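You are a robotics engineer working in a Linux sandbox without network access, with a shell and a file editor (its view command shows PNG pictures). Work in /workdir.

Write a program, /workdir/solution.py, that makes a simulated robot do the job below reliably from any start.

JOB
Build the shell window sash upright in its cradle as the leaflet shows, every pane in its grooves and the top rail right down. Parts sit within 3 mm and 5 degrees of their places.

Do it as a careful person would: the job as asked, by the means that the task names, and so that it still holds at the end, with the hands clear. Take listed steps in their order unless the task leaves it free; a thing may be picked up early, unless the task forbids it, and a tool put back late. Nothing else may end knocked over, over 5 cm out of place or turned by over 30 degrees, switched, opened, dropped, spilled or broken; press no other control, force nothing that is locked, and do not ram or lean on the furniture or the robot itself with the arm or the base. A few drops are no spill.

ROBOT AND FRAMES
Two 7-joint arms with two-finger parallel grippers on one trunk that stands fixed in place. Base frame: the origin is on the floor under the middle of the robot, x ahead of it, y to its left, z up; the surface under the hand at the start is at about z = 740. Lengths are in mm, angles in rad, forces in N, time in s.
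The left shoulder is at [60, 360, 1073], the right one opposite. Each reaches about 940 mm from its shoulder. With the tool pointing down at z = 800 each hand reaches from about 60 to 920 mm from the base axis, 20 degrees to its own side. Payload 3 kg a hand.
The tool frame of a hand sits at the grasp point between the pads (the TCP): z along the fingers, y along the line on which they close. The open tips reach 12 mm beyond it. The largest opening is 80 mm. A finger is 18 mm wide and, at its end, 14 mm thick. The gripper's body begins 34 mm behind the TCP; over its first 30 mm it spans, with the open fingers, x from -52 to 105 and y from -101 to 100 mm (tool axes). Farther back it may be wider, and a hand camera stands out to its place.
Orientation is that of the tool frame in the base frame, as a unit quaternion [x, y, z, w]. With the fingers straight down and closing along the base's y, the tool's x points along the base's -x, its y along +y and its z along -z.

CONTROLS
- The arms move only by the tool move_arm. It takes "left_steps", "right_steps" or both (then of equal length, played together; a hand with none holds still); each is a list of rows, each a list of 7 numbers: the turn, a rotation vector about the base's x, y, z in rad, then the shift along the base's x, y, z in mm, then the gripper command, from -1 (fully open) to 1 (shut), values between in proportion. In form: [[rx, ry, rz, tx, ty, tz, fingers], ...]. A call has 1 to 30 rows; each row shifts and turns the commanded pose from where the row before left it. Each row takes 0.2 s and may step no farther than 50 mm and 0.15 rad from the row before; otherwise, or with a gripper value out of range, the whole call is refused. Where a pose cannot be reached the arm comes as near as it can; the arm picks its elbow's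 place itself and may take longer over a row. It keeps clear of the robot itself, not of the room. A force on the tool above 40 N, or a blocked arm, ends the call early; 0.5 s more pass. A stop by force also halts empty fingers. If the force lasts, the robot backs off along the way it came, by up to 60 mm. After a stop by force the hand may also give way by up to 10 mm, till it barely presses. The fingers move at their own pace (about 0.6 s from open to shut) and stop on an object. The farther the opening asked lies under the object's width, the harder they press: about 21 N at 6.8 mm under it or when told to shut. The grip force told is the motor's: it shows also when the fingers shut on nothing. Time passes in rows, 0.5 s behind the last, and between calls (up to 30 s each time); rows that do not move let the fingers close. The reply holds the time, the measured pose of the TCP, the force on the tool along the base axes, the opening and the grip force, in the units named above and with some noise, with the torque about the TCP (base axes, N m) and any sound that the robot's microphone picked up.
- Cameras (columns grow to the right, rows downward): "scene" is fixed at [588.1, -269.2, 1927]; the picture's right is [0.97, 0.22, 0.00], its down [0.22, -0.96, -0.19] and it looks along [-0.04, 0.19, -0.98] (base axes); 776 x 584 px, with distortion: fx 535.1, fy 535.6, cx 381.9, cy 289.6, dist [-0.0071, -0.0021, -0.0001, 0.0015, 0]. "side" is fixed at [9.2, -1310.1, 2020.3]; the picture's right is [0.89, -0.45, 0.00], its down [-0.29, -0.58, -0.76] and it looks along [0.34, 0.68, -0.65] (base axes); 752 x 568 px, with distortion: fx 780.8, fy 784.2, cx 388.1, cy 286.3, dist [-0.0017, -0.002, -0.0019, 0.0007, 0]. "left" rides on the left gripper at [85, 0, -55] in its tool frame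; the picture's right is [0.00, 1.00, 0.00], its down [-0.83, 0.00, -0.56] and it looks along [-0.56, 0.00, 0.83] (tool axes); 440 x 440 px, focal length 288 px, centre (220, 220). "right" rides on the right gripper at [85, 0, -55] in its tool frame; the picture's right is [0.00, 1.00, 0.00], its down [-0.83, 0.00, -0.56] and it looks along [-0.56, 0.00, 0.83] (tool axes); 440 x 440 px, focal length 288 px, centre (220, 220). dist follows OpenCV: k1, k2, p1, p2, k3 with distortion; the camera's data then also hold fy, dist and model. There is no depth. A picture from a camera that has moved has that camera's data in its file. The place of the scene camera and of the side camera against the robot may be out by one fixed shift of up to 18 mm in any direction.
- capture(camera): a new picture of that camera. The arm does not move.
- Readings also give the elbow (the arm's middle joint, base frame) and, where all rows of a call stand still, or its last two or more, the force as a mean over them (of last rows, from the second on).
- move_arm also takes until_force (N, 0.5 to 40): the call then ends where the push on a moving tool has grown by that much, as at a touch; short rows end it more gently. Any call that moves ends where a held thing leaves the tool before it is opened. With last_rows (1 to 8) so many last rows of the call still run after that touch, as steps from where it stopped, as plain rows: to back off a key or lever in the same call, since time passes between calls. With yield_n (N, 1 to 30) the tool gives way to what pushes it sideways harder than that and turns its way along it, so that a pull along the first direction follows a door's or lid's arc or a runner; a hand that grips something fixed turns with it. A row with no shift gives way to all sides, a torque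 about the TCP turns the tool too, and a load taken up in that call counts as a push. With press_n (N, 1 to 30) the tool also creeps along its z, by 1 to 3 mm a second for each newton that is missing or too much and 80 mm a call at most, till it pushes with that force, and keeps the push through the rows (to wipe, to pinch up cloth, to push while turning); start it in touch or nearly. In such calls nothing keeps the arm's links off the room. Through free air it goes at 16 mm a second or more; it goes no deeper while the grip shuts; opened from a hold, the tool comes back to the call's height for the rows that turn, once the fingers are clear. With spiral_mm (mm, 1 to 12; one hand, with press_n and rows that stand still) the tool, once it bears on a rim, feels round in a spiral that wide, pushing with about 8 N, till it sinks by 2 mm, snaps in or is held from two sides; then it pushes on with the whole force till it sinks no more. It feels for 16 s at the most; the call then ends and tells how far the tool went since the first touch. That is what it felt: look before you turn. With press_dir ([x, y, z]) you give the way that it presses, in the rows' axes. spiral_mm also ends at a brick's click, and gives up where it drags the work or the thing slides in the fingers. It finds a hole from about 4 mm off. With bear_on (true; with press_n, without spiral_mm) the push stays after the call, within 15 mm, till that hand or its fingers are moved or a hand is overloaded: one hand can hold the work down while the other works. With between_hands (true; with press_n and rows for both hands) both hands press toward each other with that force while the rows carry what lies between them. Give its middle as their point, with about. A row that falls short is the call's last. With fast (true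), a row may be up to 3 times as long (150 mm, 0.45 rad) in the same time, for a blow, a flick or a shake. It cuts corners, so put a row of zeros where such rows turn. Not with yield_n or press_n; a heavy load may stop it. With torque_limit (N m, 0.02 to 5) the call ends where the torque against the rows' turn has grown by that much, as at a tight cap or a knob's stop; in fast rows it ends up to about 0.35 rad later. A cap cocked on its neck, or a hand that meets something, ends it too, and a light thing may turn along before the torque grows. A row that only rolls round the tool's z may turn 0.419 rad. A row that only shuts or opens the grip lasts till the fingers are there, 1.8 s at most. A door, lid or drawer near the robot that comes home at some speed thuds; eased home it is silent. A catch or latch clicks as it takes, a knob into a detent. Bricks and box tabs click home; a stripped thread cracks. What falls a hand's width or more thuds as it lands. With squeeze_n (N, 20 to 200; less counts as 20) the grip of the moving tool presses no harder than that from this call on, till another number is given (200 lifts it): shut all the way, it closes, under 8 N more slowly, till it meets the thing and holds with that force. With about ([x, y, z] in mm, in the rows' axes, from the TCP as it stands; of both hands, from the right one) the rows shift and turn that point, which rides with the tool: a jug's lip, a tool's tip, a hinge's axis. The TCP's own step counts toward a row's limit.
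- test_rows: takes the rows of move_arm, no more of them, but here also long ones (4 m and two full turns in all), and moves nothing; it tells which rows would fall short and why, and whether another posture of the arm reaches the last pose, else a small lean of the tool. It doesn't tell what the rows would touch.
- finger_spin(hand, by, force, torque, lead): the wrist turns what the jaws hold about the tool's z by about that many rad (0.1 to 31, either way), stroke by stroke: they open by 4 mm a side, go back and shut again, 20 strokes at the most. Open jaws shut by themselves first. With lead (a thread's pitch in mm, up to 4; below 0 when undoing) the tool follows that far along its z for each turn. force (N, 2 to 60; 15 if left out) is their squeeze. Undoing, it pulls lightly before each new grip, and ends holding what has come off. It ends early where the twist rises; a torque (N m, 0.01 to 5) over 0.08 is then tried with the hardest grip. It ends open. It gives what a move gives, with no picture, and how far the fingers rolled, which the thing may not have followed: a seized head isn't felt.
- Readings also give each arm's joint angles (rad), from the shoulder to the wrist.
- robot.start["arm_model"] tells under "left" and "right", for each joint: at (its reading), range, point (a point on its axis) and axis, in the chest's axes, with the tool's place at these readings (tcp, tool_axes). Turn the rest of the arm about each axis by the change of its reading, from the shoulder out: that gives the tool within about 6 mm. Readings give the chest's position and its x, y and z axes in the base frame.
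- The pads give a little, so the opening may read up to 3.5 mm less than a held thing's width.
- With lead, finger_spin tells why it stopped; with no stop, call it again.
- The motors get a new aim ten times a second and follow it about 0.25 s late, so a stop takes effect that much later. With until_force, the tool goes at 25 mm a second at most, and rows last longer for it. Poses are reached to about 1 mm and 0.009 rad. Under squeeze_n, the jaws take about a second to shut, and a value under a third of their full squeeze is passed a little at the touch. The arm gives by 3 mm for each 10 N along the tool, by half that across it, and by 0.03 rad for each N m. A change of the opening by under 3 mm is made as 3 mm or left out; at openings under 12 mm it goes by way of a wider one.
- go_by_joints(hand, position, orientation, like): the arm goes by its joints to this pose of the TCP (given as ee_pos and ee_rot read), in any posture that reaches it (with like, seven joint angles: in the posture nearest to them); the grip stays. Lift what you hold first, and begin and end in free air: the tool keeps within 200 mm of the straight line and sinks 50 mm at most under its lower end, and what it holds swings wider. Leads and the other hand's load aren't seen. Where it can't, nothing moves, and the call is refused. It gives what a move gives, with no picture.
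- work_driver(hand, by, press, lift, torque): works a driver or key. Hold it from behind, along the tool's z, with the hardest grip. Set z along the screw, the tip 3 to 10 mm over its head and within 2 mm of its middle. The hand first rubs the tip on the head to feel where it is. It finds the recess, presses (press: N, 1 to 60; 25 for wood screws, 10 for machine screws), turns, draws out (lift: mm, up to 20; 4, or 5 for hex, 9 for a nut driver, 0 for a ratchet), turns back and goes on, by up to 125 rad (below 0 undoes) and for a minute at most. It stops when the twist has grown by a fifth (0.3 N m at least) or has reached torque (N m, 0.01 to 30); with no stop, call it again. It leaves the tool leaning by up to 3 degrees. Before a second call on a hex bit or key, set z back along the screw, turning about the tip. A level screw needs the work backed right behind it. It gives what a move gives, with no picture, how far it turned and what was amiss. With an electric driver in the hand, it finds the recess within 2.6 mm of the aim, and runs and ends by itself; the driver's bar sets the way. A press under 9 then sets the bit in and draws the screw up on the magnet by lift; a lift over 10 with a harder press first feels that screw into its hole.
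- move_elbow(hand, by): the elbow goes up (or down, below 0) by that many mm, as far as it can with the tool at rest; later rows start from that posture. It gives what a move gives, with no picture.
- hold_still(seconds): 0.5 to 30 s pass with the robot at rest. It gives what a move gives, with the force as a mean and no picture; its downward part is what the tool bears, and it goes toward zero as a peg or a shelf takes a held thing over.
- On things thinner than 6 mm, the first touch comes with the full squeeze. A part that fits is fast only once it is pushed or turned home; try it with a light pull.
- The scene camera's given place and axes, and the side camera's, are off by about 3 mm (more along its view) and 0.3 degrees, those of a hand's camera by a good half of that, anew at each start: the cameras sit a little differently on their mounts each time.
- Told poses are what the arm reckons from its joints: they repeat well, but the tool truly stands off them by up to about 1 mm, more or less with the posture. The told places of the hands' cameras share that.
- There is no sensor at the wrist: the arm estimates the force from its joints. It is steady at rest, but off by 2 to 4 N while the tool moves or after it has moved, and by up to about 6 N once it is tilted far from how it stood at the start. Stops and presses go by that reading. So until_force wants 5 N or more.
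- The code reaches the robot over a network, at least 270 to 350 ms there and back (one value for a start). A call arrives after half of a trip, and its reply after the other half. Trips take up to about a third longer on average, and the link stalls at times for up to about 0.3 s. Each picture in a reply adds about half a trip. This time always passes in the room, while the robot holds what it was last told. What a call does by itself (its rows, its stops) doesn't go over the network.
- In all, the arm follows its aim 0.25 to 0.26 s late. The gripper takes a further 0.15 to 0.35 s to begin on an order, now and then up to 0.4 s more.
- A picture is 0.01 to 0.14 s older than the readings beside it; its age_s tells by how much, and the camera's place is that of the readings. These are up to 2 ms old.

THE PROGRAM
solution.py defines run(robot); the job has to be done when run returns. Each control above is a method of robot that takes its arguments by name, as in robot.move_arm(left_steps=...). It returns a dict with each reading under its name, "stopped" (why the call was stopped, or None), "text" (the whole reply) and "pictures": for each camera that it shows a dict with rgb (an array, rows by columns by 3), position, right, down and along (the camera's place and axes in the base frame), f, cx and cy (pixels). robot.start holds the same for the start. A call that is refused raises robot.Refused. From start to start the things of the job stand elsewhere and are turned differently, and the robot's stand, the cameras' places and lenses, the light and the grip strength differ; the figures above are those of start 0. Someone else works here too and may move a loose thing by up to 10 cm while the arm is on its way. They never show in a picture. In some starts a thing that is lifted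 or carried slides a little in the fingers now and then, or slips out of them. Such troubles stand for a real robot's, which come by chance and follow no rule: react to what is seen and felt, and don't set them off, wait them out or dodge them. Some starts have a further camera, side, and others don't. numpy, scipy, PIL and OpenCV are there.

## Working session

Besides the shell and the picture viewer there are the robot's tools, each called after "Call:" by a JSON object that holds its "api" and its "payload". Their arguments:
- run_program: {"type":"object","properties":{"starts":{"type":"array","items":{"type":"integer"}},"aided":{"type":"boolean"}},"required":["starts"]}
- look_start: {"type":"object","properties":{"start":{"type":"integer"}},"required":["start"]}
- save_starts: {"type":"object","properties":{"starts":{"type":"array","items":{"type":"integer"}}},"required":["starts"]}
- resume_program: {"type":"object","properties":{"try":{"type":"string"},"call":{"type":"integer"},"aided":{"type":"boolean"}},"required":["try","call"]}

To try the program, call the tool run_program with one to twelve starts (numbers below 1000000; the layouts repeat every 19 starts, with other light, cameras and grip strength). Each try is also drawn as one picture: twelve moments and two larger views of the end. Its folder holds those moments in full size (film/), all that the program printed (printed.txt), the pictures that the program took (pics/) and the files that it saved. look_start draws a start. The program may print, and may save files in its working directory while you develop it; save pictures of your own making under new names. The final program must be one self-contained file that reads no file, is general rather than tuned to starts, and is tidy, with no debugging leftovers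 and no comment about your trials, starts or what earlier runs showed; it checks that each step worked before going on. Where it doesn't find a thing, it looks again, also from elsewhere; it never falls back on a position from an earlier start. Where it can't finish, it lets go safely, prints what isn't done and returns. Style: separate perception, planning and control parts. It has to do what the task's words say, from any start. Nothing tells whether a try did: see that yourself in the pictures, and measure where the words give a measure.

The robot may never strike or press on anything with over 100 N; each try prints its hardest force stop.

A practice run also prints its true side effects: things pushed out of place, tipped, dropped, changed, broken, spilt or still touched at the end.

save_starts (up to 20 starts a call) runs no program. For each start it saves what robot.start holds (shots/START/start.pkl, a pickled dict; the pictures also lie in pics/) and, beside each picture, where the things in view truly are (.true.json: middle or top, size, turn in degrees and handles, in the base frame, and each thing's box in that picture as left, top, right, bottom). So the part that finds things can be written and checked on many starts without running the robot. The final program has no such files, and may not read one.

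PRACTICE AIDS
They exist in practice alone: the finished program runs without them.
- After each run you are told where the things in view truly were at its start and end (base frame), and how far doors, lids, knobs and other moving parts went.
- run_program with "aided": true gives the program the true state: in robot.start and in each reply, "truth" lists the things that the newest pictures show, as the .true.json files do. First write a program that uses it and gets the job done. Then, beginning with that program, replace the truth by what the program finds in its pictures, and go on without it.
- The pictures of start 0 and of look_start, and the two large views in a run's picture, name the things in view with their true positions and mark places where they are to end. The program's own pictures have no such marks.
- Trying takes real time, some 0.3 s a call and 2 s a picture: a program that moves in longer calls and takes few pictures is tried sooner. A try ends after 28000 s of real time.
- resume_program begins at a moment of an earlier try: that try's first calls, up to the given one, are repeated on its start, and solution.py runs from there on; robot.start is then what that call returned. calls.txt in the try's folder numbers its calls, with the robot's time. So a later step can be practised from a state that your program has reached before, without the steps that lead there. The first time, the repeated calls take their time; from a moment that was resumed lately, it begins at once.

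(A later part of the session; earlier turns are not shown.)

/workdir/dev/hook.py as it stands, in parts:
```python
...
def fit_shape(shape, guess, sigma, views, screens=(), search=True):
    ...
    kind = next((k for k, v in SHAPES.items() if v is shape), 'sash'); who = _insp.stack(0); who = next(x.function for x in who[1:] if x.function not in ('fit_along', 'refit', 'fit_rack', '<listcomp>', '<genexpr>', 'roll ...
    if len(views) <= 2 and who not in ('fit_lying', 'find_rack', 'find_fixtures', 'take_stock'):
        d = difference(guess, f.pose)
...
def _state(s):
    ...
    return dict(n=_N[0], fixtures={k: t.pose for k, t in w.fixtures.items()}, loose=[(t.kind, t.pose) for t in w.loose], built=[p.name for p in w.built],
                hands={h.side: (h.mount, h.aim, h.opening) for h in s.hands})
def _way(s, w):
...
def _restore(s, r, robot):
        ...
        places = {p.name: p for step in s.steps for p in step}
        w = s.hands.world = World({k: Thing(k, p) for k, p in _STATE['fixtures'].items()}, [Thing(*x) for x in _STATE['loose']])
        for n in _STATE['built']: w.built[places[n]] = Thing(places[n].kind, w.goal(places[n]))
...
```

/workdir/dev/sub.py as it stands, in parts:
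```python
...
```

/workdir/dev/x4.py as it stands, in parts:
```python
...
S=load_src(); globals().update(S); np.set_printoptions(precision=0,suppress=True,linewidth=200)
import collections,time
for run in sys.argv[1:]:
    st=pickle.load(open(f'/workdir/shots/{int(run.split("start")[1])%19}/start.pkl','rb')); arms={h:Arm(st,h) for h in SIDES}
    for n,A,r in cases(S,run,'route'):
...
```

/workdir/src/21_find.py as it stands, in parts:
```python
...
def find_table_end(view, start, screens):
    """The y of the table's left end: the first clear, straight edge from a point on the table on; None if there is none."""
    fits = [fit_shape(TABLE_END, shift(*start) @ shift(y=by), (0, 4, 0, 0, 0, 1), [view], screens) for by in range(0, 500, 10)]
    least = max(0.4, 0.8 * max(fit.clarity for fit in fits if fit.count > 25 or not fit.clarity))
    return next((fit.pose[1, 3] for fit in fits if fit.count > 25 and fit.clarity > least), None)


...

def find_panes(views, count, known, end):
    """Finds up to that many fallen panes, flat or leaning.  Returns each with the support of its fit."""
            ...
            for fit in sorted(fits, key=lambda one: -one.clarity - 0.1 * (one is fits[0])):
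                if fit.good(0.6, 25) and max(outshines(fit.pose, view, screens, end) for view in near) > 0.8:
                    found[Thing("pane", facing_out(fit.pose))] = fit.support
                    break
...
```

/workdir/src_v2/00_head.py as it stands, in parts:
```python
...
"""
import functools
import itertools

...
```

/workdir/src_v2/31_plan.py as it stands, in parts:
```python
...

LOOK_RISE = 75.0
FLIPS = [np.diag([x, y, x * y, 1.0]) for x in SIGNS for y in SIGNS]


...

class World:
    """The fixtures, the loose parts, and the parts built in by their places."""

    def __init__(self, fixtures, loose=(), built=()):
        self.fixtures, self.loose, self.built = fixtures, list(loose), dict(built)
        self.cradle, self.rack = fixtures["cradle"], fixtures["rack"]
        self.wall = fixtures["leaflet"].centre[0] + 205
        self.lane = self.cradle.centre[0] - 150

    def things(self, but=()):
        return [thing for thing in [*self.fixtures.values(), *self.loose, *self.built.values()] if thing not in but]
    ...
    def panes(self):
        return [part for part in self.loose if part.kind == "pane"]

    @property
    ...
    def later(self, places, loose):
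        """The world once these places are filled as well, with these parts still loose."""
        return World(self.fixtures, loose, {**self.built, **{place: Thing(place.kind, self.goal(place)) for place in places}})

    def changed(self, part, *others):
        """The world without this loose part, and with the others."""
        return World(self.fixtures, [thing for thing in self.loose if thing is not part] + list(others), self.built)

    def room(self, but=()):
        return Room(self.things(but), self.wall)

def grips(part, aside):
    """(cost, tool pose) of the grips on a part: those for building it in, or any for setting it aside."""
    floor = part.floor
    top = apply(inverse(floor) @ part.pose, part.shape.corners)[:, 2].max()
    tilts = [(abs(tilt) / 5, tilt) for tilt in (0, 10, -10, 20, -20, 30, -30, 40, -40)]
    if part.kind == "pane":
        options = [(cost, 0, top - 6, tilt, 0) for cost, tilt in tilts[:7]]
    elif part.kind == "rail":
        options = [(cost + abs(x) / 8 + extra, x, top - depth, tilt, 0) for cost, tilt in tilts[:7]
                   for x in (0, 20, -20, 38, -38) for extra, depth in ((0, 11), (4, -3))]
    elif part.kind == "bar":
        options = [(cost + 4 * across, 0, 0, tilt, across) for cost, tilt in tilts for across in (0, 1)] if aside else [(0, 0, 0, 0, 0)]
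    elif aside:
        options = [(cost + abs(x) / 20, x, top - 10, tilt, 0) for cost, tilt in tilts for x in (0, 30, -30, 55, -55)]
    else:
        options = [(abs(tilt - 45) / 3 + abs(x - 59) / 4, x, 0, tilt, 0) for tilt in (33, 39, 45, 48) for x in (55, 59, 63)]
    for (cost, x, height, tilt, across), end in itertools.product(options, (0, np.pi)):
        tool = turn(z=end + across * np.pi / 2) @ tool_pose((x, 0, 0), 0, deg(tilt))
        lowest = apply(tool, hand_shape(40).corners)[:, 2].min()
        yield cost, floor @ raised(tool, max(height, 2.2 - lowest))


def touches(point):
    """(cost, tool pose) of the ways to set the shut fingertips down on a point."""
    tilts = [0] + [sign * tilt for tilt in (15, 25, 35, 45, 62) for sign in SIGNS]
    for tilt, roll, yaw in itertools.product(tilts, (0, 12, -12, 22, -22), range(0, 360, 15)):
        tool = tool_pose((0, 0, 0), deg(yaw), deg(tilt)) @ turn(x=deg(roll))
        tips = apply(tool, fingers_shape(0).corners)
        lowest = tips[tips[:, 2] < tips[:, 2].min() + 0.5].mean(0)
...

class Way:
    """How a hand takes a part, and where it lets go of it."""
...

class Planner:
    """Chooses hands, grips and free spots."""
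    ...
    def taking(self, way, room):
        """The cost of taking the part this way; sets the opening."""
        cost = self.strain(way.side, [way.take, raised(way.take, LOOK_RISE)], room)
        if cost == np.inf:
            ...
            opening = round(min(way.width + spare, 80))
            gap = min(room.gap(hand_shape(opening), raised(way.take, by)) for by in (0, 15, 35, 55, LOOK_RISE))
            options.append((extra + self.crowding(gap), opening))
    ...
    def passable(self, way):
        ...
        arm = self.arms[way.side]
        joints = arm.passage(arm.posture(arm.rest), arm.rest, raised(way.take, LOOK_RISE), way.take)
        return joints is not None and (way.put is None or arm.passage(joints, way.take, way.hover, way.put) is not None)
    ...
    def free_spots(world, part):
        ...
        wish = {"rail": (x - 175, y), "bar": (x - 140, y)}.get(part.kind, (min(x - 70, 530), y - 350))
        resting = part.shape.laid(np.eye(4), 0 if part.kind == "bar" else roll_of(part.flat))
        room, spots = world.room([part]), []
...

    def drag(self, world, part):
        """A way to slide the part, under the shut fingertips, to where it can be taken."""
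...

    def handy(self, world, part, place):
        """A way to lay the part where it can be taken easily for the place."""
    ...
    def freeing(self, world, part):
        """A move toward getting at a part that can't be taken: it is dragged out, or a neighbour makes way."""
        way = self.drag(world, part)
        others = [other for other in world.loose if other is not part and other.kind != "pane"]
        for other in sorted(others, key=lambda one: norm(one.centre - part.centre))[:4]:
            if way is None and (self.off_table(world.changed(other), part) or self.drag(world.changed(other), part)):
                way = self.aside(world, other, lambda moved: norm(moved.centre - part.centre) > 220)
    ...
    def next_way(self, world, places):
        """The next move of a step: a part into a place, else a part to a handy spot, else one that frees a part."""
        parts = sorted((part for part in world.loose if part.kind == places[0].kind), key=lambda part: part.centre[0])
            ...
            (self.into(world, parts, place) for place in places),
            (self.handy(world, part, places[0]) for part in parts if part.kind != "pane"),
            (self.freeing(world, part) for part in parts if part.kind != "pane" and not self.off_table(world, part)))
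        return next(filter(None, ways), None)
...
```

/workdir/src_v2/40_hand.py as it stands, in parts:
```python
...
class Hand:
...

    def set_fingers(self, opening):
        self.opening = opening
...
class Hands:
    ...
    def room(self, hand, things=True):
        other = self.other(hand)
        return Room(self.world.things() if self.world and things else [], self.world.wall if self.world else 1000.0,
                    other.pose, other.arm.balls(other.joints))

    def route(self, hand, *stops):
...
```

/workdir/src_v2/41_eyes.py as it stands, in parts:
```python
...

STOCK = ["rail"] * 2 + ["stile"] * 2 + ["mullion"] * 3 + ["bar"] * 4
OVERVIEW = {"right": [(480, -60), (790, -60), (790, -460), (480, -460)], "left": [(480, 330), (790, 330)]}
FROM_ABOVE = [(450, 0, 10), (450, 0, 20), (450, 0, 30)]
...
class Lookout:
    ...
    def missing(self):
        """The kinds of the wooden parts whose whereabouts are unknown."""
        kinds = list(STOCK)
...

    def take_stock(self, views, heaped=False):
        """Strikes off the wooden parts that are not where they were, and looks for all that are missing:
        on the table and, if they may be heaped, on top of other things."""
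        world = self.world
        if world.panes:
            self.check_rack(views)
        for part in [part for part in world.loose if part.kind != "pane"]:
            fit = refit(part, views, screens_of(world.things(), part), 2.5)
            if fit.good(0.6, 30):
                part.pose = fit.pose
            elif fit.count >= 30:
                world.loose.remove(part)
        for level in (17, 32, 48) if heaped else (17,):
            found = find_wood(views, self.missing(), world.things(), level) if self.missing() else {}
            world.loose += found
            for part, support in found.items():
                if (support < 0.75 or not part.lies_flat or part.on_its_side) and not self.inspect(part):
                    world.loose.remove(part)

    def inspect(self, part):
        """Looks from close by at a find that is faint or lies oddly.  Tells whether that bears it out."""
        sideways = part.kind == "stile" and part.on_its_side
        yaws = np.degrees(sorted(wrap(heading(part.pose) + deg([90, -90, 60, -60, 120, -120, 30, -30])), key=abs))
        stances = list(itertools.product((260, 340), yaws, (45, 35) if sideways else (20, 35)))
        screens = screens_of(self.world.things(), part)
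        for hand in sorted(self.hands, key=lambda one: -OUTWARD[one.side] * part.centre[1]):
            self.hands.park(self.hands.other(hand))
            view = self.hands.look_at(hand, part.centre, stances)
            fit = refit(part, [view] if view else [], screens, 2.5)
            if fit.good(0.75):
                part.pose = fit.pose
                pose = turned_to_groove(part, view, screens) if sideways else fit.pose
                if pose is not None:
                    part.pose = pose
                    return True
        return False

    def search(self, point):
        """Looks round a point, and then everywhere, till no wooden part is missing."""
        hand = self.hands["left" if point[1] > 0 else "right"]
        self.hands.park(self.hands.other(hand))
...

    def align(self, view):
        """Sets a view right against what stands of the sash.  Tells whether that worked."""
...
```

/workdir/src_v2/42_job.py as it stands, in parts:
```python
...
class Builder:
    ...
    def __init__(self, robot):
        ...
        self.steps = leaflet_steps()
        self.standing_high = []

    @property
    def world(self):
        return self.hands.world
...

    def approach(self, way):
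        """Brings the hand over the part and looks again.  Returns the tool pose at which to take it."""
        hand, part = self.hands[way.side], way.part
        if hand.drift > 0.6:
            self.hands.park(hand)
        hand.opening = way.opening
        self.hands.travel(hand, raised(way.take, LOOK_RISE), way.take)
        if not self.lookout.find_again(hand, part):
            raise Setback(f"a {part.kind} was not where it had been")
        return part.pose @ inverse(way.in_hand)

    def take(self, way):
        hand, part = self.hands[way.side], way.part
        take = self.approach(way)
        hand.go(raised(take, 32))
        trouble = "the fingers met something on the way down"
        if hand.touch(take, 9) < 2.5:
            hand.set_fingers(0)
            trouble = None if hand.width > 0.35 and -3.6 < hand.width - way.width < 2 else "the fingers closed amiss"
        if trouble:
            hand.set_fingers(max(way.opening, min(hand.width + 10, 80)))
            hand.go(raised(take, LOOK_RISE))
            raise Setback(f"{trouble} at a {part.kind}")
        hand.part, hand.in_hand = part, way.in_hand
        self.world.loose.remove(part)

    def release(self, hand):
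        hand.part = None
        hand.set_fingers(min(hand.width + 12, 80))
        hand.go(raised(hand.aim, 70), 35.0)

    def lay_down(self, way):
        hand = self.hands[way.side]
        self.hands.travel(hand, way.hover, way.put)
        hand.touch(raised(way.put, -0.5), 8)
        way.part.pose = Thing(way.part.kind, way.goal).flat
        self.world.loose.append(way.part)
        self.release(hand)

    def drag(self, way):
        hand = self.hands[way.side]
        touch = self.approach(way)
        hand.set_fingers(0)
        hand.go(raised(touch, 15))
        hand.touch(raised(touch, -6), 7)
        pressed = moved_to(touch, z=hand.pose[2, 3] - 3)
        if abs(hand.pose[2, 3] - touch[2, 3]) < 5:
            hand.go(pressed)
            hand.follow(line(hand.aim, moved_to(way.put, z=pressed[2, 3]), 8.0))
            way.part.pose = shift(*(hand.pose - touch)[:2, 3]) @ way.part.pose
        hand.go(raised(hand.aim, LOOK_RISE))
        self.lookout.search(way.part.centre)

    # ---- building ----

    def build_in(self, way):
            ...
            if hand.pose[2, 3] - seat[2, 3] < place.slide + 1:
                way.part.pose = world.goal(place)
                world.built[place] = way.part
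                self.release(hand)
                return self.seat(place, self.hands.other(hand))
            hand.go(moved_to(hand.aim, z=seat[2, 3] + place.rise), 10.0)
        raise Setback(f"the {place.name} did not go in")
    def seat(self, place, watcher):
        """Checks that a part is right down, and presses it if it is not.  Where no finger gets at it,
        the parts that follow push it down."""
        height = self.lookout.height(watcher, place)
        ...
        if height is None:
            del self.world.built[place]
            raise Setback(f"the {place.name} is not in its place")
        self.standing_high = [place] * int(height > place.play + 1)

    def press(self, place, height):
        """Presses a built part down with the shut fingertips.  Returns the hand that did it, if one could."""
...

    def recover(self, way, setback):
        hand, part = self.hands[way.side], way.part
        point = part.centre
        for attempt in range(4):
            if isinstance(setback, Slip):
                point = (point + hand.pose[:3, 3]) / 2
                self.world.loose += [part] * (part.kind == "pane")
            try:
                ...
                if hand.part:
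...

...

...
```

```bash
cd /workdir/dev && cat > e.py <<'EOF'
from sub import *
sub('src/21_find.py','''                if fit.good(0.6, 25) and max(outshines(fit.pose, view, screens, end) for view in near) > 0.8:
                    found''','''                if fit.good(0.6, 25) and is_fallen_pane(fit.pose, near, [*known, *found], end):
                    found''')
sub('src/21_find.py','''def find_panes(''','''def is_fallen_pane(pose, views, things, end):
    """Whether a pose is one in which a pane could lie, on the table or against a thing, and a view shows one there."""
    pane = Thing("pane", pose)
    points = apply(pose, pane.shape.skin)
    rests = pane.lies_flat or any(thing.shape.distance(apply(inverse(thing.pose), points)).min() < 7 for thing in things)
    return rests and points[:, 2].min() > TABLE - 6 and any(outshines(pose, view, screens_of(things), end) > 0.8 for view in views)


def find_panes(''')
P='src/31_plan.py'
sub(P,'LOOK_RISE = 75.0\n','LOOK_RISE = 75.0\nOVERHANG = 25.0\n')
between(P,'class World:','    def things(','''class World:
    """The fixtures, the loose parts, the parts built in by their places, and the table's left end once it is known."""

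    def __init__(self, fixtures, loose=(), built=(), end=np.inf):
        self.fixtures, self.loose, self.built, self.end = fixtures, list(loose), dict(built), end
        self.cradle, self.rack = fixtures["cradle"], fixtures["rack"]
        self.wall = fixtures["leaflet"].centre[0] + 205
        self.lane = self.cradle.centre[0] - 150

''')
sub(P,'''        return [part for part in self.loose if part.kind == "pane"]
''','''        """The panes in the rack."""
        return [part for part in self.loose if part.racked]
''')
sub(P,'''        return World(self.fixtures, loose, {**self.built, **{place: Thing(place.kind, self.goal(place)) for place in places}})
''','''        more = {place: Thing(place.kind, self.goal(place)) for place in places}
        return World(self.fixtures, loose, {**self.built, **more}, self.end)
''')
sub(P,'+ list(others), self.built)','+ list(others), self.built, self.end)')
sub(P,'Room(self.things(but), self.wall)','Room(self.things(but), self.wall, self.end)')
sub(P,'''    floor = part.floor
    top = apply(inverse(floor) @ part.pose, part.shape.corners)[:, 2].max()
''','''    # Where a pane lies flat, the lower finger is to lift it a little as it closes.
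    floor = raised(part.pose, 1.5 * abs(part.pose[2, 1])) if part.kind == "pane" else part.floor
    top = apply(inverse(floor) @ part.pose, part.shape.corners)[:, 2].max()
''')
between(P,'class Way:','class Planner:','''class Course:
    """The effort of dragging a pane from any spot on the table to a goal, round the things in the way."""

    CELL = 10.0

    def __init__(self, world, pane, goal):
        self.low = world.cradle.centre[:2] - (350, 540)
        xs, ys = np.arange(self.low[0], world.wall - 60, self.CELL), np.arange(self.low[1], world.end - 60, self.CELL)
        self.spots = np.stack(np.meshgrid(xs, ys, indexing="ij"), -1)
        points = np.vstack([apply(thing.pose, thing.shape.skin) for thing in world.things([pane])])
        low, tall = (cKDTree(points[points[:, 2] > level, :2]).query(self.spots)[0] for level in (pane.floor[2, 3] + 6, TABLE + 60))
        self.effort = 1.0 + 2 * (tall < 110) + 5 * (low < 56) + 20 * (low < 38) + 100 * (low < 20)
        self.rest = np.full(self.effort.shape, 1e6)
        self.rest[self.cells(goal)] = 0.0
        for kernel in [cv2.getStructuringElement(form, (3, 3)) for form in (cv2.MORPH_CROSS, cv2.MORPH_RECT)] * 200:
            self.rest = np.minimum(self.rest, cv2.erode(self.rest, kernel) + self.effort)

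    def cells(self, spots):
        return tuple(np.clip(np.rint((spots - self.low) / self.CELL).astype(int), 0, np.subtract(self.effort.shape, 1)).T)

    def stages(self, start, goal):
        """The spots, the goal first and then the nearest to it, to which a straight drag is about the easiest way on."""
        here, spots = self.rest[self.cells(start)], self.spots[::3, ::3].reshape(-1, 2)
        spots = spots[(norm(spots - start, axis=1) < 400) & (self.rest[self.cells(spots)] < here - 3)]
        for spot in [goal, *sorted(spots, key=lambda one: self.rest[self.cells(one)])]:
            path = np.linspace(start, spot, int(np.abs(spot - start).max() / self.CELL) + 1)[1:]
            if self.effort[self.cells(path)].sum() < 1.2 * (here - self.rest[self.cells(spot)]) + 6:
                yield spot


def slid(part, move, share=1.0):
    """The step that makes a share of a move over the table: x, y, and a spin about the part's middle."""
    x, y, spin = share * np.array(move)
    return shift(x, y) @ shift(*part.centre) @ turn(z=spin) @ shift(*-part.centre)


class Way:
    """How a hand takes a part, and where it lets go of it."""

    def __init__(self, part, side, take, drags=False):
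        self.part, self.side, self.take, self.drags = part, side, take, drags
        self.sidelong = part.kind == "pane" and not part.racked and not drags
        self.in_hand = inverse(take) @ part.pose
        self.width = np.ptp(apply(self.in_hand, part.shape.corners)[:, 1])
        self.opening = self.place = self.goal = self.hover = self.put = None
        self.cost = self.lift = 0.0

    def before(self, by):
        """The tool's pose as it comes to the part: from above, or along the face of a fallen pane."""
        return self.take @ shift(z=-by) if self.sidelong else raised(self.take, by)


''')
sub(P,'[way.take, raised(way.take, LOOK_RISE)], room)','[way.take, way.before(LOOK_RISE)], room)')
sub(P,'room.gap(hand_shape(opening), raised(way.take, by))','room.gap(hand_shape(opening), way.before(by))')
sub(P,'arm.rest, raised(way.take, LOOK_RISE), way.take)','arm.rest, way.before(LOOK_RISE), way.take)')
sub(P,'0 if part.kind == "bar" else roll_of(part.flat))','0 if part.kind in ("bar", "pane") else roll_of(part.flat))')
between(P,'    def drag(self, world, part):','    def handy(','''    def dragging(self, world, part, points, moves):
        """A way to slide the part by the first of the moves that can be made with the shut fingertips on one of
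        the (cost, point)."""
        room, hand = world.room([part]), hand_shape(0)
        options = [(cost + extra, tool) for extra, point in points for cost, tool in touches(point)]
        starts = (
            (side, tool) for (_, tool), side in itertools.product(sorted(options, key=lambda one: one[0]), SIDES)
            if all(room.gap(hand, raised(tool, by)) >= 6 - 2 * (part.kind == "pane") for by in (0, 30, LOOK_RISE))
            and self.strain(side, [raised(tool, -4), raised(tool, LOOK_RISE)], room) < 3.5)
        starts = list(itertools.islice(starts, 30))
        for move in moves if starts else ():
            steps = [slid(part, move, share) for share in np.linspace(0, 1, int(norm(move) / 12) + 4)[1:]]
            for side, tool in starts:
                poses = [step @ tool for step in steps] + [raised(steps[-1] @ tool, LOOK_RISE)]
                if all(room.gap(hand, pose) >= 4.5 for pose in poses) and self.strain(side, poses[::-3], room) < 4:
                    way = Way(part, side, tool, drags=True)
                    way.opening, way.goal, way.hover, way.put = 30, steps[-1] @ part.flat, poses[-1], poses[-2]
                    if self.passable(way) and not self.doubt(way):
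                        return way
        return None

    def into_reach(self, world, part):
        """A way to drag a wooden part to where it can be taken."""
        room, half = world.room([part]), part.shape.high[0]
        least = min(room.gap(part.shape, part.pose, table=False) - 1, 6.0)

        def suits(move):
            poses = [slid(part, move, share) @ part.pose for share in np.linspace(0, 1, 12)[1:]]
            moved = Thing(part.kind, poses[-1])
            clear = world.on_bench(moved) and all(room.gap(part.shape, pose, table=False) > least for pose in poses)
            after = clear and self.off_table(world.changed(part, moved), moved)
            return after and after.cost < 9

        offsets = (0, -0.3 * half, 0.3 * half, -0.6 * half, 0.6 * half) if half > 50 else (0, -14, 14)
        points = [(3 * abs(x) / half, 2 * part.centre - apply(part.floor, (-x, 0, 0))) for x in offsets]
        moves = [(length * np.cos(angle), length * np.sin(angle), 0)
                 for length in (40, 70, 100, 135) for angle in deg([180, 200, 160, 225, 135, 250, 110, 270, 90])]
        return self.dragging(world, part, points, filter(suits, moves))

    def to_the_end(self, world, pane):
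        """A way to drag a fallen pane toward the table's end, and at last square and part way over it."""
        start, goal = pane.centre[:2], np.array([world.cradle.centre[0] - 280, world.end + OVERHANG - PANE_HALF])
        spin = -wrap(4 * heading(pane.pose)) / 4
        moves = ((*(spot - start), spin * (spot is goal)) for spot in Course(world, pane, goal).stages(start, goal)
                 if pane.lies_flat or norm(spot - start) < 130)
        return self.dragging(world, pane, [(0, apply(pane.pose, (0, 0, -10)) + (0, 0, 1))], moves)

''')
sub(P,'''        way = self.drag(world, part)
''','''        way = self.into_reach(world, part)
''')
sub(P,'or self.drag(world.changed(other), part)','or self.into_reach(world.changed(other), part)')
sub(P,'''            (self.handy(world, part, places[0]) for part in parts if part.kind != "pane"),
''','''            (self.to_the_end(world, part) for part in parts if part.kind == "pane" and not part.racked),
            (self.handy(world, part, places[0]) for part in parts if part.kind != "pane"),
''')
sub(P,'''a part into a place, else a part to a handy spot, else one that frees a part."""''','''a part into a place, else to where it is handy, else one that frees a part."""''')
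# the general grip
between(P,'    # Where a pane lies flat','def touches(','''    tilts = [(abs(tilt) / 5, tilt) for tilt in (0, 10, -10, 20, -20, 30, -30, 40, -40)]
    if part.kind == "pane":
        # Where it lies flat, the lower finger is to lift it a little as it closes.
        edge = raised(part.pose, 1.5 * abs(part.pose[2, 1])) @ shift(z=PANE_HALF - 6)
        return [(cost, edge @ tool_pose((0, 0, 0), end, deg(tilt))) for cost, tilt in tilts[:7] for end in (0, np.pi)]
    floor, found = part.floor, []
    top = apply(inverse(floor) @ part.pose, part.shape.corners)[:, 2].max()
    if part.kind == "rail":
        options = [(cost + abs(x) / 8 + extra, x, top - depth, tilt, 0) for cost, tilt in tilts[:7]
                   for x in (0, 20, -20, 38, -38) for extra, depth in ((0, 11), (4, -3))]
    elif part.kind == "bar":
        options = [(cost + 4 * across, 0, 0, tilt, across) for cost, tilt in tilts for across in (0, 1)] if aside else [(0, 0, 0, 0, 0)]
    elif aside:
        options = [(cost + abs(x) / 20, x, top - 10, tilt, 0) for cost, tilt in tilts for x in (0, 30, -30, 55, -55)]
    else:
        options = [(abs(tilt - 45) / 3 + abs(x - 59) / 4, x, 0, tilt, 0) for tilt in (33, 39, 45, 48) for x in (55, 59, 63)]
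    for (cost, x, height, tilt, across), end in itertools.product(options, (0, np.pi)):
        tool = turn(z=end + across * np.pi / 2) @ tool_pose((x, 0, 0), 0, deg(tilt))
        lowest = apply(tool, hand_shape(40).corners)[:, 2].min()
        found.append((cost, floor @ raised(tool, max(height, 2.2 - lowest))))
    return found


''')
H='src/40_hand.py'
sub(H,'''    def set_fingers(''','''    def wipe(self, pose, force):
        """Goes level to over or under the pose, bearing down on what the fingertips rest on."""
        self.follow(line(self.aim, moved_to(pose, z=self.aim[2, 3]), 8.0), press_n=force, press_dir=[0, 0, -1])
        self.aim = self.pose

    def set_fingers(''')
sub(H,'''        other = self.other(hand)
        return Room(self.world.things() if self.world and things else [], self.world.wall if self.world else 1000.0,
                    other.pose, other.arm.balls(other.joints))
''','''        other, world = self.other(hand), self.world
        bounds = (world.wall, world.end) if world else (1000.0, np.inf)
        return Room(world.things() if world and things else [], *bounds, other.pose, other.arm.balls(other.joints))
''')
L='src/41_eyes.py'
sub(L,'+ ["bar"] * 4\n','+ ["bar"] * 4 + ["pane"] * 8\n')
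sub(L,'The kinds of the wooden parts whose','The kinds of the parts whose')
sub(L,'''        if part.kind == "pane":
            fit = fit_rack(''','''        if part.racked:
            fit = fit_rack(''')
between(L,'    def take_stock(','    def align(','''    def take_stock(self, views, heaped=False):
        """Strikes off the lying parts that are not where they were, and looks for all that are missing:
        on the table and, if they may be heaped, on top of other things."""
        world = self.world
        self.check_rack(views)
        for part in [part for part in world.loose if not part.racked]:
            fit = refit(part, views, screens_of(world.things(), part), 2.5)
            if fit.good(0.6, 30):
                part.pose = fit.pose
            elif fit.count >= 30:
                world.loose.remove(part)
        for level in (17, 32, 48) if heaped else (17,):
            if set(self.missing()) - {"pane"}:
                self.enter(find_wood(views, self.missing(), world.things(), level))
        if "pane" in self.missing():
            self.find_end()
            self.enter(find_panes(views, self.missing().count("pane"), world.things(), world.end))
        for part in world.loose:
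            if part.kind == "pane" and not part.racked:
                part.pose = facing_out(part.pose)

    def enter(self, found):
        """Takes finds into the world; those that are faint or lie oddly only if a closer look bears them out."""
        self.world.loose += found
        for part, support in found.items():
            if (support < 0.75 or not part.lies_flat or part.on_its_side) and not self.inspect(part):
                self.world.loose.remove(part)

    def inspect(self, part):
        """Looks at a find from close by.  Tells whether it is there."""
        sideways = part.kind == "stile" and part.on_its_side
        yaws = np.degrees(sorted(wrap(heading(part.pose) + deg([90, -90, 60, -60, 120, -120, 30, -30])), key=abs))
        stances = list(itertools.product((260, 340), yaws, (45, 35) if sideways else (20, 35, 5)))
        others = self.world.things([part])
        for hand in sorted(self.hands, key=lambda one: -OUTWARD[one.side] * part.centre[1]):
            self.hands.park(self.hands.other(hand))
            view = self.hands.look_at(hand, part.centre, stances)
            fit = refit(part, [view] if view else [], screens_of(others), 4.0)
            if fit.good(0.75) and (part.kind != "pane" or is_fallen_pane(fit.pose, [view], others, self.world.end)):
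                part.pose = fit.pose
                pose = turned_to_groove(part, view, screens_of(others)) if sideways else fit.pose
                if pose is not None:
                    part.pose = pose
                    return True
        return False

    def find_end(self):
        """Finds the table's left end, if that is not known yet."""
        world, hand = self.world, self.hands["left"]
        for stances in (FROM_ABOVE, ASLANT):
            if world.end == np.inf:
                view = self.hands.look_at(hand, world.cradle.centre + (-230, 560, 0), stances)
                world.end = find_table_end(view, world.cradle.centre + (-270, 300, 0), screens_of(world.things())) if view else np.inf

    def look_round(self, point):
        """Takes stock of what lies round a point.  Returns the views."""
        hand = self.hands["left" if point[1] > 0 else "right"]
        self.hands.park(self.hands.other(hand))
        views = [self.hands.look_at(hand, (*point[:2], TABLE), [(400, 0, 10)] + FROM_ABOVE + ASLANT)]
        views = [view for view in views if view]
        self.take_stock(views)
        return views

    def look_everywhere(self, views):
        """Adds to the views till no part is missing."""
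        for stances in (FROM_ABOVE, ASLANT):
            if self.missing():
                views = views + self.overview(stances)
                self.take_stock(views, stances is ASLANT)

    def search(self, point):
        self.look_everywhere(self.look_round(point))

''')
sub('src/21_find.py','''from a point on the table on; None if there is none."""''','''from a point on the table on; infinite if there is none."""''')
sub('src/21_find.py','fit.clarity > least), None)','fit.clarity > least), np.inf)')
sub(P,'''if part.kind == "pane" and not part.racked),
''','''if part.kind == "pane" and not part.racked and world.end < np.inf),
''')
J='src/42_job.py'
between(J,'    def approach(','    def release(','''    def approach(self, way):
        """Brings the hand to the part and, unless the camera is then edge on to it, looks at it again."""
        hand, part = self.hands[way.side], way.part
        if hand.drift > 0.6:
            self.hands.park(hand)
        hand.opening = way.opening
        self.hands.travel(hand, way.before(LOOK_RISE), way.take)
        if not way.sidelong and not self.lookout.find_again(hand, part):
            raise Setback(f"a {part.kind} was not where it had been")
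        way.take = part.pose @ inverse(way.in_hand)

    def take(self, way):
        hand, part = self.hands[way.side], way.part
        self.approach(way)
        hand.go(way.before(32))
        trouble = "the fingers met something on the way to"
        if hand.touch(way.take, 9) < 2.5:
            hand.set_fingers(0)
            trouble = None if hand.width > 0.35 and -3.6 < hand.width - way.width < 2 else "the fingers closed amiss at"
        if trouble:
            self.misses[part] += 1
            if part.racked and self.misses[part] > 1 and hand.width <= 0.35:
                self.world.loose.remove(part)
            hand.set_fingers(max(way.opening, min(hand.width + 10, 80)))
            hand.go(way.before(LOOK_RISE))
            raise Setback(f"{trouble} a {part.kind}")
        hand.part, hand.in_hand = part, way.in_hand
        self.world.loose.remove(part)

''')
between(J,'    def lay_down(','    # ---- building','''    def lay_down(self, way):
        """Sets the part down.  A pane then falls over, and has to be looked for."""
        hand, part = self.hands[way.side], way.part
        self.hands.travel(hand, way.hover, way.put)
        hand.touch(raised(way.put, -0.5), 8)
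        part.pose = Thing(part.kind, way.goal).flat
        self.world.loose += [part] * (part.kind != "pane")
        self.release(hand)

    def drag(self, way):
        hand, part = self.hands[way.side], way.part
        self.approach(way)
        hand.set_fingers(0)
        hand.go(raised(way.take, 25))
        hand.touch(raised(way.take, -8), 7)
        if -6 < (hand.pose - way.take)[2, 3] < (5 if part.lies_flat else 15):
            hand.wipe(way.put, 10)
            part.pose = way.goal
        hand.go(raised(hand.aim, LOOK_RISE))
        self.lookout.search(part.centre)

''')
sub(J,'''                way.part.pose = world.goal(place)
                world.built[place] = way.part
                self.release(hand)
                return self.seat(place, self.hands.other(hand))
''','''                world.built[place] = Thing(place.kind, world.goal(place))
                self.release(hand)
                if self.seat(place, self.hands.other(hand)):
                    return
                way.part.pose = world.goal(place)
                raise Setback(f"the {place.name} is not in its place")
''')
sub(J,'''        the parts that follow push it down."""''','''        the parts that follow push it down.  Tells whether the part is there at all."""''')
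sub(J,'''            del self.world.built[place]
            raise Setback(f"the {place.name} is not in its place")
        self.standing_high = [place] * int(height > place.play + 1)
''','''            del self.world.built[place]
            return False
        self.standing_high = [place] * int(height > place.play + 1)
        return True
''')
between(J,'    def recover(','    def fill(','''    def recover(self, way, setback):
        hand, part = self.hands[way.side], way.part
        for attempt in range(4):
            try:
                if isinstance(setback, Slip):
                    return self.trace(way)
                if hand.part and part.kind == "pane" and attempt < 2:
                    return self.build_in(way)
                if hand.part:
                    self.put_back(way)
                return self.lookout.search(part.centre)
            except Setback as another:
                setback = another
                print(setback)
        raise Setback(f"the {part.kind} could not be dealt with")

    def trace(self, way):
        """Finds a part that has slipped.  It may lie near the hand, have dropped into its place or back into
        its slot, or be anywhere."""
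        hand, part, world = self.hands[way.side], way.part, self.world
        point = hand.pose[:3, 3]
        hand.go(raised(hand.aim, 40))
        if way.place and norm((point - way.put[:3, 3])[:2]) < 15:
            world.built[way.place] = Thing(part.kind, world.goal(way.place))
            self.release(hand)
            if self.seat(way.place, self.hands.other(hand)):
                return
        views = self.lookout.look_round(point)
        if part.racked and "pane" in self.lookout.missing() and norm((point - part.centre)[:2]) < 25:
            world.loose.append(part)
        self.lookout.look_everywhere(views)

    def put_back(self, way):
        """Lays a held part down where it came from, or else on a free spot."""
        world, part, way.in_hand = self.world, way.part, self.hands[way.side].in_hand
        for pose in itertools.chain([part.pose] * (part.kind != "pane"), itertools.islice(self.planner.free_spots(world, part), 60)):
            if self.planner.laying(way, pose, world.room()) < np.inf:
                return self.lay_down(way)
        raise Setback(f"there is no spot on which to put the {part.kind} down")

''')
sub(J,'''        hand.go(raised(hand.aim, 40))
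        if way.place and''','''        if way.place and''')
sub(J,'''        self.standing_high = []

''','''        self.standing_high = []
        self.misses = collections.Counter()

''')
sub(J,'''                    hand.touch(moved_to(hand.aim, z=TABLE), 8)
''','''                    inland = moved_to(hand.aim, self.world.lane - 50, self.world.cradle.centre[1])
                    hand.move(self.hands.route(hand, inland) or [])
                    hand.touch(moved_to(hand.aim, z=TABLE), 8)
''')
sub(J,'''Sets down what the hands still hold, and takes them away.''','''Sets down what the hands still hold, well away from the table's edges, and takes them away.''')
sub('src/00_head.py','import functools\n','import collections\nimport functools\n')
EOF
python e.py && cat > xp.py <<'EOF'
_travel = Hands.travel
def _dropping(self, hand, *stops):
    if hand.part and _DROPS and hand.part.kind == _DROPS[0][0]:
        share = _DROPS.pop(0)[1]
        poses = self.route(hand, *stops)
        if poses is None: self.park(self.other(hand)); poses = self.route(hand, *stops)
        hand.move(poses[:max(1, int(share * len(poses)))])
        kind, hand.part = hand.part.kind, None
        hand.set_fingers(hand.width + 6); _log('DROP', share, hand.pose[:3, 3])
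        raise Slip(f'the {kind} was dropped for the test')
    _travel(self, hand, *stops)
Hands.travel = _dropping
def _after(s, r, *a):
    _log('   panes', [(t.centre.round().tolist(), round(np.degrees(np.arccos(min(1, abs(t.pose[2, 1]))))), round(np.degrees(heading(t.pose)))) for t in s.world.loose if t.kind == 'pane' and not t.racked], 'end', round(s.world.end, 1),
         'truth', [(t['centre'], t['yaw']) for t in _TRUTH[0] or [] if 'pane' in t['name'] and t['centre'][2] not in (812, 779, 885)])
_wrap(Lookout, 'take_stock', None, _after)
_wrap(Hand, 'wipe', None, lambda s, r, p, f: _log(' wipe', (s.pose - p)[:3, 3], 'F', s.readings[s.side + '_ft_force']))
EOF
cat > drops.sh <<'EOF'
#!/bin/bash
# drops.sh RUN N STOP "python list of (kind, share)"
cd /workdir/dev; (cat xp.py; echo "_DROPS = $4") > /tmp/xp2.py; python resume.py $1 $2 "$3" /tmp/xp2.py
EOF
chmod +x drops.sh; sed -i "s/hands={h.side/end=w.end, hands={h.side/; s/\[Thing(\*x) for x in _STATE\['loose'\]\])/[Thing(*x) for x in _STATE['loose']], end=_STATE.get('end', np.inf))/" hook.py; sed -i "s/'fit_lying', 'find_rack', 'find_fixtures', 'take_stock')/'fit_lying', 'find_rack', 'find_fixtures', 'take_stock', 'find_panes', 'find_table_end')/" hook.py
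./drops.sh 011_start52 412 "top rail" "[('pane',0.6)]"
```

```text
2313 solution.py
```

```bash
cd /workdir/dev && cat > p4.py <<'EOF'
from ev import *
import time
S=load_src('31'); globals().update(S)
np.set_printoptions(precision=0,suppress=True,linewidth=200)
rng=np.random.default_rng(int(sys.argv[1])); N=int(sys.argv[2])
for r in sys.argv[3:]:
    E=events(r); start=E[0][2]; st=[e[2] for e in E if e[1]=='state' and len(e[2]['built'])==17][0]
    pl=Planner({s:Arm(start,s) for s in SIDES}); steps=leaflet_steps(); P={p.name:p for s in steps for p in s}
    for k in range(N):
        w=World({k:Thing(k,p) for k,p in st['fixtures'].items()},[Thing(*x) for x in st['loose'] if x[0]!='pane'])
        for n in st['built']: w.built[P[n]]=Thing(P[n].kind,w.goal(P[n]))
        c=w.cradle.centre; w.end=c[1]+615
        while True:
            pane=Thing('pane',facing_out(SHAPES['pane'].laid(shift(c[0]+rng.uniform(-200,220),c[1]+rng.uniform(-250,540),TABLE)@turn(z=rng.uniform(0,6.3)),deg(90))))
            pts=apply(pane.pose,pane.shape.skin)+(0,0,2)
            if all(t.shape.distance(apply(inverse(t.pose),pts)).min()>1 for t in w.things()): break
        w.loose.append(pane); t0=time.time(); out=[f'{(pane.centre-c)[:2]}']
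        empty=[p for p in steps[5] if p not in w.built]
        for i in range(10):
            way=pl.next_way(w,empty)
            if way is None: out.append('STUCK'); break
            if way.place: out.append(f'ok {way.cost:.0f}'); break
            pane.pose=facing_out(way.goal); out.append(f'{way.side[0]}{np.degrees(np.arccos(-way.take[2,2])):.0f}{(pane.centre-c)[:2]}')
        print(r[-2:],'rack',(w.rack.centre-c)[:2],' '.join(out),f'{time.time()-t0:.0f}s',flush=True)
EOF
export OMP_NUM_THREADS=1; (python p4.py 1 4 011_start49 011_start50 011_start51 011_start52 011_start53 > o0.txt 2>&1 &) ; timeout 550 python p4.py 2 4 011_start54 011_start55 011_start56 011_start57 011_start67 > o1.txt 2>&1; sleep 5; cat o0.txt o1.txt
```

```text
49 rack [ 25. 344.] [ 15. 501.] l15[-280.  607.] ok 1 1s
49 rack [ 25. 344.] [198.  -4.] r25[130. 150.] l15[220. 270.] l0[190. 480.] l15[-280.  607.] ok 1 4s
49 rack [ 25. 344.] [148.  73.] l15[220. 420.] l0[130. 540.] l15[-260.  540.] l15[-280.  607.] ok 1 2s
49 rack [ 25. 344.] [-188.  345.] r0[-350.  450.] r15[-320.  510.] STUCK 4s
50 rack [107. 361.] [-62. 373.] l0[-280.  607.] ok 3 0s
50 rack [107. 361.] [-82. 133.] l0[-280.  607.] ok 3 1s
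50 rack [107. 361.] [ -84. -123.] l0[-140. -270.] l0[-350.  -60.] l0[-200.  300.] l0[-280.  607.] ok 3 5s
50 rack [107. 361.] [-174.  257.] l0[-280.  607.] ok 3 0s
51 rack [-10. 379.] [131. -99.] r15[ 130. -270.] r15[-110. -300.] r0[-350.   -0.] r0[-350.  360.] STUCK 5s
51 rack [-10. 379.] [-120. -186.] r0[-350.   -0.] r0[-350.  360.] STUCK 3s
51 rack [-10. 379.] [162. 442.] l0[100. 540.] l0[-280.  607.] ok 2 0s
51 rack [-10. 379.] [ -85. -244.] r0[-350.   -0.] r0[-350.  360.] STUCK 3s
52 rack [-21. 369.] [-110.  255.] l0[-200.  270.] r0[-350.  450.] STUCK 2s
52 rack [-21. 369.] [ 205. -131.] r22[ -20. -330.] r0[-140. -180.] l0[-140.  210.] r0[-350.  450.] STUCK 3s
52 rack [-21. 369.] [176.  84.] STUCK 3s
52 rack [-21. 369.] [-190.  282.] r0[-350.  450.] STUCK 1s
53 rack [-40. 383.] [147. 450.] l0[100. 540.] l0[-280.  607.] ok 1 0s
53 rack [-40. 383.] [ 149. -200.] r22[ -20. -330.] r0[-260.  -30.] r0[-320.  360.] r15[-350.  450.] STUCK 4s
53 rack [-40. 383.] [  90. -109.] r25[100. -60.] r25[130. -60.] r26[130.  30.] l25[130. 420.] l0[130. 510.] l0[-280.  607.] ok 1 20s
53 rack [-40. 383.] [-198.  -43.] r0[-320.  330.] r15[-350.  450.] STUCK 2s
54 rack [-26. 336.] [-90. -14.] l0[-140.  150.] l0[-140.  210.] r0[-350.  420.] r15[-320.  510.] STUCK 3s
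54 rack [-26. 336.] [-161.  224.] r0[-350.  420.] r15[-320.  510.] STUCK 2s
54 rack [-26. 336.] [-121. -206.] r0[-140.  180.] STUCK 1s
54 rack [-26. 336.] [ 66. 514.] l15[-280.  607.] ok 12 0s
55 rack [ -7. 300.] [ 15. 454.] l0[-280.  607.] ok 1 0s
55 rack [ -7. 300.] [-66. 480.] l0[-280.  607.] ok 1 0s
55 rack [ -7. 300.] [  91. -165.] r25[ 130. -270.] r15[-110. -300.] r0[-320.   30.] r0[-350.  390.] r15[-350.  450.] l25[-280.  607.] ok 1 6s
55 rack [ -7. 300.] [-115.  449.] l0[-280.  607.] ok 1 0s
56 rack [-83. 357.] [157. 259.] l15[ 70. 510.] l0[-280.  607.] ok 1 1s
56 rack [-83. 357.] [148. 143.] l15[100. 450.] l0[ 10. 540.] l0[-280.  607.] ok 1 1s
56 rack [-83. 357.] [-158. -220.] l0[-320. -150.] l15[-260.  150.] r0[-350.  420.] STUCK 7s
56 rack [-83. 357.] [-38. 519.] l0[-280.  607.] ok 1 0s
57 rack [-81. 348.] [122.  72.] l15[160. 390.] l0[ 10. 540.] l0[-280.  607.] ok 1 2s
57 rack [-81. 348.] [-128. -107.] l0[-350.  -30.] l0[-320.   60.] r0[-350.  420.] STUCK 15s
57 rack [-81. 348.] [-153. -234.] l0[-350.   30.] r0[-350.  420.] STUCK 1s
57 rack [-81. 348.] [-158.  106.] l0[-170.  -90.] l0[-350.  -60.] l0[-350.   30.] r0[-350.  420.] STUCK 14s
67 rack [115. 365.] [115. 204.] l25[130. 150.] l45[130.  90.] r19[ 130. -300.] r15[-230. -270.] r15[-290.  120.] r0[-350.  480.] STUCK 16s
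67 rack [115. 365.] [ 13. 512.] l15[-280.  607.] ok 12 0s
67 rack [115. 365.] [ 89. 189.] l28[130. 120.] r28[ 130. -270.] r15[-170. -300.] r0[-350.   30.] l0[-200.  390.] r0[-350.  480.] STUCK 15s
67 rack [115. 365.] [-76. 482.] l15[-280.  607.] ok 12 0s
```

```bash
cd /workdir/dev && cat > t9.py <<'EOF'
from util import *
S=load_src('31'); globals().update(S)
s=pickle.load(open(f'/workdir/shots/0/start.pkl','rb'))
arm=Arm(s,'left'); print(arm.points[0], arm.points[1])
for x in (240,280,320,360,400):
    print(x,[round(max(arm.slack(arm.posture(tool_pose((x,y,752),deg(yaw),0))) for yaw in (0,45,-45)),2) for y in range(60,700,75)])
EOF
python t9.py | sed 's/np.float64//g'
```

```text
[  60.   359.8 1073. ] [  60.   359.8 1073. ]
240 [(0.12), -1.0, -1.0, -1.0, -1.0, -1.0, -1.0, -1.0, (0.12)]
280 [(0.19), (0.03), -1.0, -1.0, -1.0, -1.0, -1.0, (0.03), (0.19)]
320 [(0.26), (0.11), -1.0, -1.0, -1.0, -1.0, -1.0, (0.11), (0.26)]
360 [(0.35), (0.2), (0.08), (0.01), -1.0, (0.01), (0.08), (0.2), (0.35)]
400 [(0.44), (0.29), (0.19), (0.12), (0.1), (0.12), (0.19), (0.3), (0.44)]
```

```bash
cd /workdir/dev && cat > e.py <<'EOF'
from sub import *
P='src/31_plan.py'
sub(P,'def __init__(self, world, pane, goal):','def __init__(self, world, pane, goal, shoulders):')
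sub(P,'''        self.effort = 1.0 + 2 * (tall < 110) + 5 * (low < 56) + 20 * (low < 38) + 100 * (low < 20)
''','''        cramped = cKDTree(shoulders).query(self.spots)[0] < 325
        self.effort = 1.0 + 2 * (tall < 110) + 5 * (low < 56) + 20 * (low < 38) + 100 * (low < 20) + 6 * cramped
''')
between(P,'    def stages(','def slid(','''    def stages(self, start, goal):
        """Spots to which a straight drag leads on: first where that is about the easiest way, the goal foremost."""
        here, spots = self.rest[self.cells(start)], self.spots[::3, ::3].reshape(-1, 2)
        spots = spots[(norm(spots - start, axis=1) < 400) & (self.rest[self.cells(spots)] < here - 3)]
        stages = []
        for spot in [goal, *spots]:
            path = np.linspace(start, spot, int(np.abs(spot - start).max() / self.CELL) + 1)[1:]
            efforts, rest = self.effort[self.cells(path)], self.rest[self.cells(spot)]
            detour = (efforts.sum() - 6) / (here - rest + 1e-6)
            if detour < 1.2 or detour < 3 and efforts.max() <= max(self.effort[self.cells(start)], 15):
                stages.append((detour >= 1.2, rest, len(stages), spot))
        return [stage[-1] for stage in sorted(stages)]


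''')
between(P,'        starts = (\n','        for move in moves','''        tools = [tool for _, tool in sorted(options, key=lambda one: one[0])]

        def clear(side, tool):
            return (all(room.gap(hand, raised(tool, by)) >= 4.5 for by in (0, 30, LOOK_RISE))
                    and self.strain(side, [raised(tool, -4), raised(tool, LOOK_RISE)], room) < 3.5)

        starts = [(side, index) for side in SIDES
                  for index in itertools.islice((k for k, tool in enumerate(tools) if clear(side, tool)), 20)]
        starts = [(side, tools[index]) for side, index in sorted(starts, key=lambda one: one[1])]
''')
sub(P,'np.array([world.cradle.centre[0] - 280, world.end + OVERHANG - PANE_HALF])','np.array([LEVEL_REACH, world.end + OVERHANG - PANE_HALF])')
sub(P,'''Course(world, pane, goal).stages(start, goal)
                 if pane.lies_flat or norm(spot - start) < 130)''','''course.stages(start, goal)
                 if pane.lies_flat or norm(spot - start) < 130)''')
sub(P,'''        spin = -wrap(4 * heading(pane.pose)) / 4
''','''        course = Course(world, pane, goal, [arm.points[0, :2] for arm in self.arms.values()])
        spin = -wrap(4 * heading(pane.pose)) / 4
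''')
sub(P,'OVERHANG = 25.0\n','OVERHANG = 25.0\nLEVEL_REACH = 400.0  # the x at which the left hand best lies level at the table\'s end\n')
EOF
python e.py; export OMP_NUM_THREADS=1; (python p4.py 1 4 011_start49 011_start50 011_start51 011_start52 011_start53 > o0.txt 2>&1 &) ; timeout 550 python p4.py 2 4 011_start54 011_start55 011_start56 011_start57 011_start67 > o1.txt 2>&1; sleep 15; cat o0.txt o1.txt | awk '/STUCK/{print; next} {n++; k+=gsub(/[lr][0-9]+\[/,"")} END{print n, k/n}'; cat o0.txt o1.txt | awk '{printf "%s/%s ", $(NF-1), $NF}'
```

```text
49 rack [ 25. 344.] [-188.  345.] r0[-170.  390.] STUCK 16s
51 rack [-10. 379.] [-120. -186.] l0[-170.  210.] r0[-170.  300.] STUCK 8s
52 rack [-21. 369.] [-110.  255.] l0[-200.  270.] r0[-230.  360.] STUCK 12s
52 rack [-21. 369.] [ 205. -131.] r22[ -20. -330.] r0[-140. -180.] l0[-140.  210.] r0[-230.  330.] r0[-230.  390.] STUCK 23s
52 rack [-21. 369.] [176.  84.] STUCK 3s
52 rack [-21. 369.] [-190.  282.] r0[-230.  330.] r0[-230.  390.] STUCK 20s
53 rack [-40. 383.] [ 149. -200.] r22[130. -30.] STUCK 9s
54 rack [-26. 336.] [-90. -14.] l0[-140.  150.] l0[-140.  210.] r0[-260.  330.] r0[-230.  450.] STUCK 13s
54 rack [-26. 336.] [-161.  224.] r0[-260.  330.] r0[-230.  450.] STUCK 11s
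54 rack [-26. 336.] [-121. -206.] r0[-140.  180.] r0[-260.  360.] r0[-230.  450.] STUCK 11s
55 rack [ -7. 300.] [  91. -165.] r22[ 130. -150.] r19[130.   0.] STUCK 10s
56 rack [-83. 357.] [-158. -220.] l0[ -80. -270.] r0[  40. -300.] STUCK 15s
57 rack [-81. 348.] [-128. -107.] l0[-140. -270.] r0[  40. -300.] STUCK 4s
57 rack [-81. 348.] [-153. -234.] l0[ -80. -270.] r0[  40. -300.] STUCK 17s
57 rack [-81. 348.] [-158.  106.] l0[-110. -270.] r0[  40. -300.] STUCK 3s
24 2.58333
1/1s 1/4s 1/2s STUCK/16s 10/1s 10/2s 10/3s 10/0s 10/4s STUCK/8s 10/1s 10/6s STUCK/12s STUCK/23s STUCK/3s STUCK/20s 1/1s STUCK/9s 1/20s STUCK/13s STUCK/11s STUCK/11s 12/1s 1/1s 1/1s STUCK/10s 1/1s 1/2s 1/3s STUCK/15s 1/1s 1/4s STUCK/4s STUCK/17s STUCK/3s 12/17s 12/1s 12/12s 12/1s 
```

```bash
cd /workdir/dev && cat > p5.py <<'EOF'
from ev import *
S=load_src('31'); globals().update(S)
np.set_printoptions(precision=1,suppress=True,linewidth=200)
def world(r):
    E=events(r); start=E[0][2]; st=[e[2] for e in E if e[1]=='state' and len(e[2]['built'])==17][0]
    pl=Planner({s:Arm(start,s) for s in SIDES}); steps=leaflet_steps(); P={p.name:p for s in steps for p in s}
    w=World({k:Thing(k,p) for k,p in st['fixtures'].items()},[Thing(*x) for x in st['loose'] if x[0]!='pane'])
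    for n in st['built']: w.built[P[n]]=Thing(P[n].kind,w.goal(P[n]))
    w.end=w.cradle.centre[1]+615
    return pl,w
if __name__=='__main__':
  for r in sys.argv[1:]:
    pl,w=world(r); c=w.cradle.centre; room=w.room(); hand=hand_shape(0); print(r,c,w.fixtures['leaflet'].centre-c)
    T=[t for cst,t in sorted(touches(np.array([0,0,TABLE+1])),key=lambda o:o[0]) if cst<=3.6 and abs(t[2,1])<0.01 and round(np.degrees(yaw_of(t)))%45==0]; print(len(T))
    for dx in range(250,-351,-50):
        row=''
        for dy in range(600,-451,-50):
            ok=[]
            for side in SIDES:
                n=0
                for t in T:
                    p=shift(c[0]+dx,c[1]+dy)@t
                    if room.gap(hand,p)>=4.5 and pl.strain(side,[p],room)<3.5: n=1;break
                ok.append(n)
            row+=' '+'.rl#'[2*ok[0]+ok[1]]
        print(f'{dx:5d}',row)
EOF
time python p5.py 011_start52 011_start57
```

```text
011_start52 [633.9 -48.8 740. ] [243.6  16.9   0. ]
56
  250  l l l l l l l . . . . . . . . . . r r r r r
  200  l l l l l l l l . . . . . . . r r r r r r r
  150  l l l l l l l l l l . . . r r r r r r r r r
  100  l l l l . . l l l l l l r r r r r r r r r r
   50  l l l . . . . . . . . . . . . . . r r r r r
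    0  l l l . . . . . . . . . . . . . . r r r r r
  -50  l l . . . . . # . . . . . . . . . # r r r r
 -100  l l l . . . . # # # # # # # # # # # # r r r
 -150  l l l # # . # # # # # # # # # # # # # # r r
 -200  l l l # # # # # # . . . . . . . # # # # r r
 -250  l l # # # # # # # # # # # # # # # # # # # r
 -300  l l # # # # # # # # # # # # # # # # # # # r
 -350  l l # # # # # # # # # # # # # # # # # # # r
011_start57 [582.2   0.1 740. ] [245.8  26.5   0. ]
56
  250  l l l l l l l . . . . . . . . . . r r r r r
  200  l l l l l l l l l l l l . r r r r r r r r r
  150  l l l l l l l l l l l l # r r r r r r r r r
  100  l l l l l l l l l l # # # # # r r r r r r r
   50  l l l l l . . l . . . . . . . . . r r r r r
    0  l l l . . . . l . . . . . . . . . r r r r r
  -50  l l l . . . . . . . . . . . . . . # # # r r
 -100  l l l . . . . . # # # # # # # # # # # # # r
 -150  l l l l . . . . # # # # # # # # # # # # # r
 -200  l l l # . . # # # # # # # # # # # # # # # #
 -250  l l l # # . . . . . . . . # # # # # # # # #
 -300  l l l # # # # # # # # # # # # # # # # # # #
 -350  l l l # r r # # # # # # # # # # # # # l l #
real	0m19.757s
user	0m19.290s
sys	0m0.371s
```

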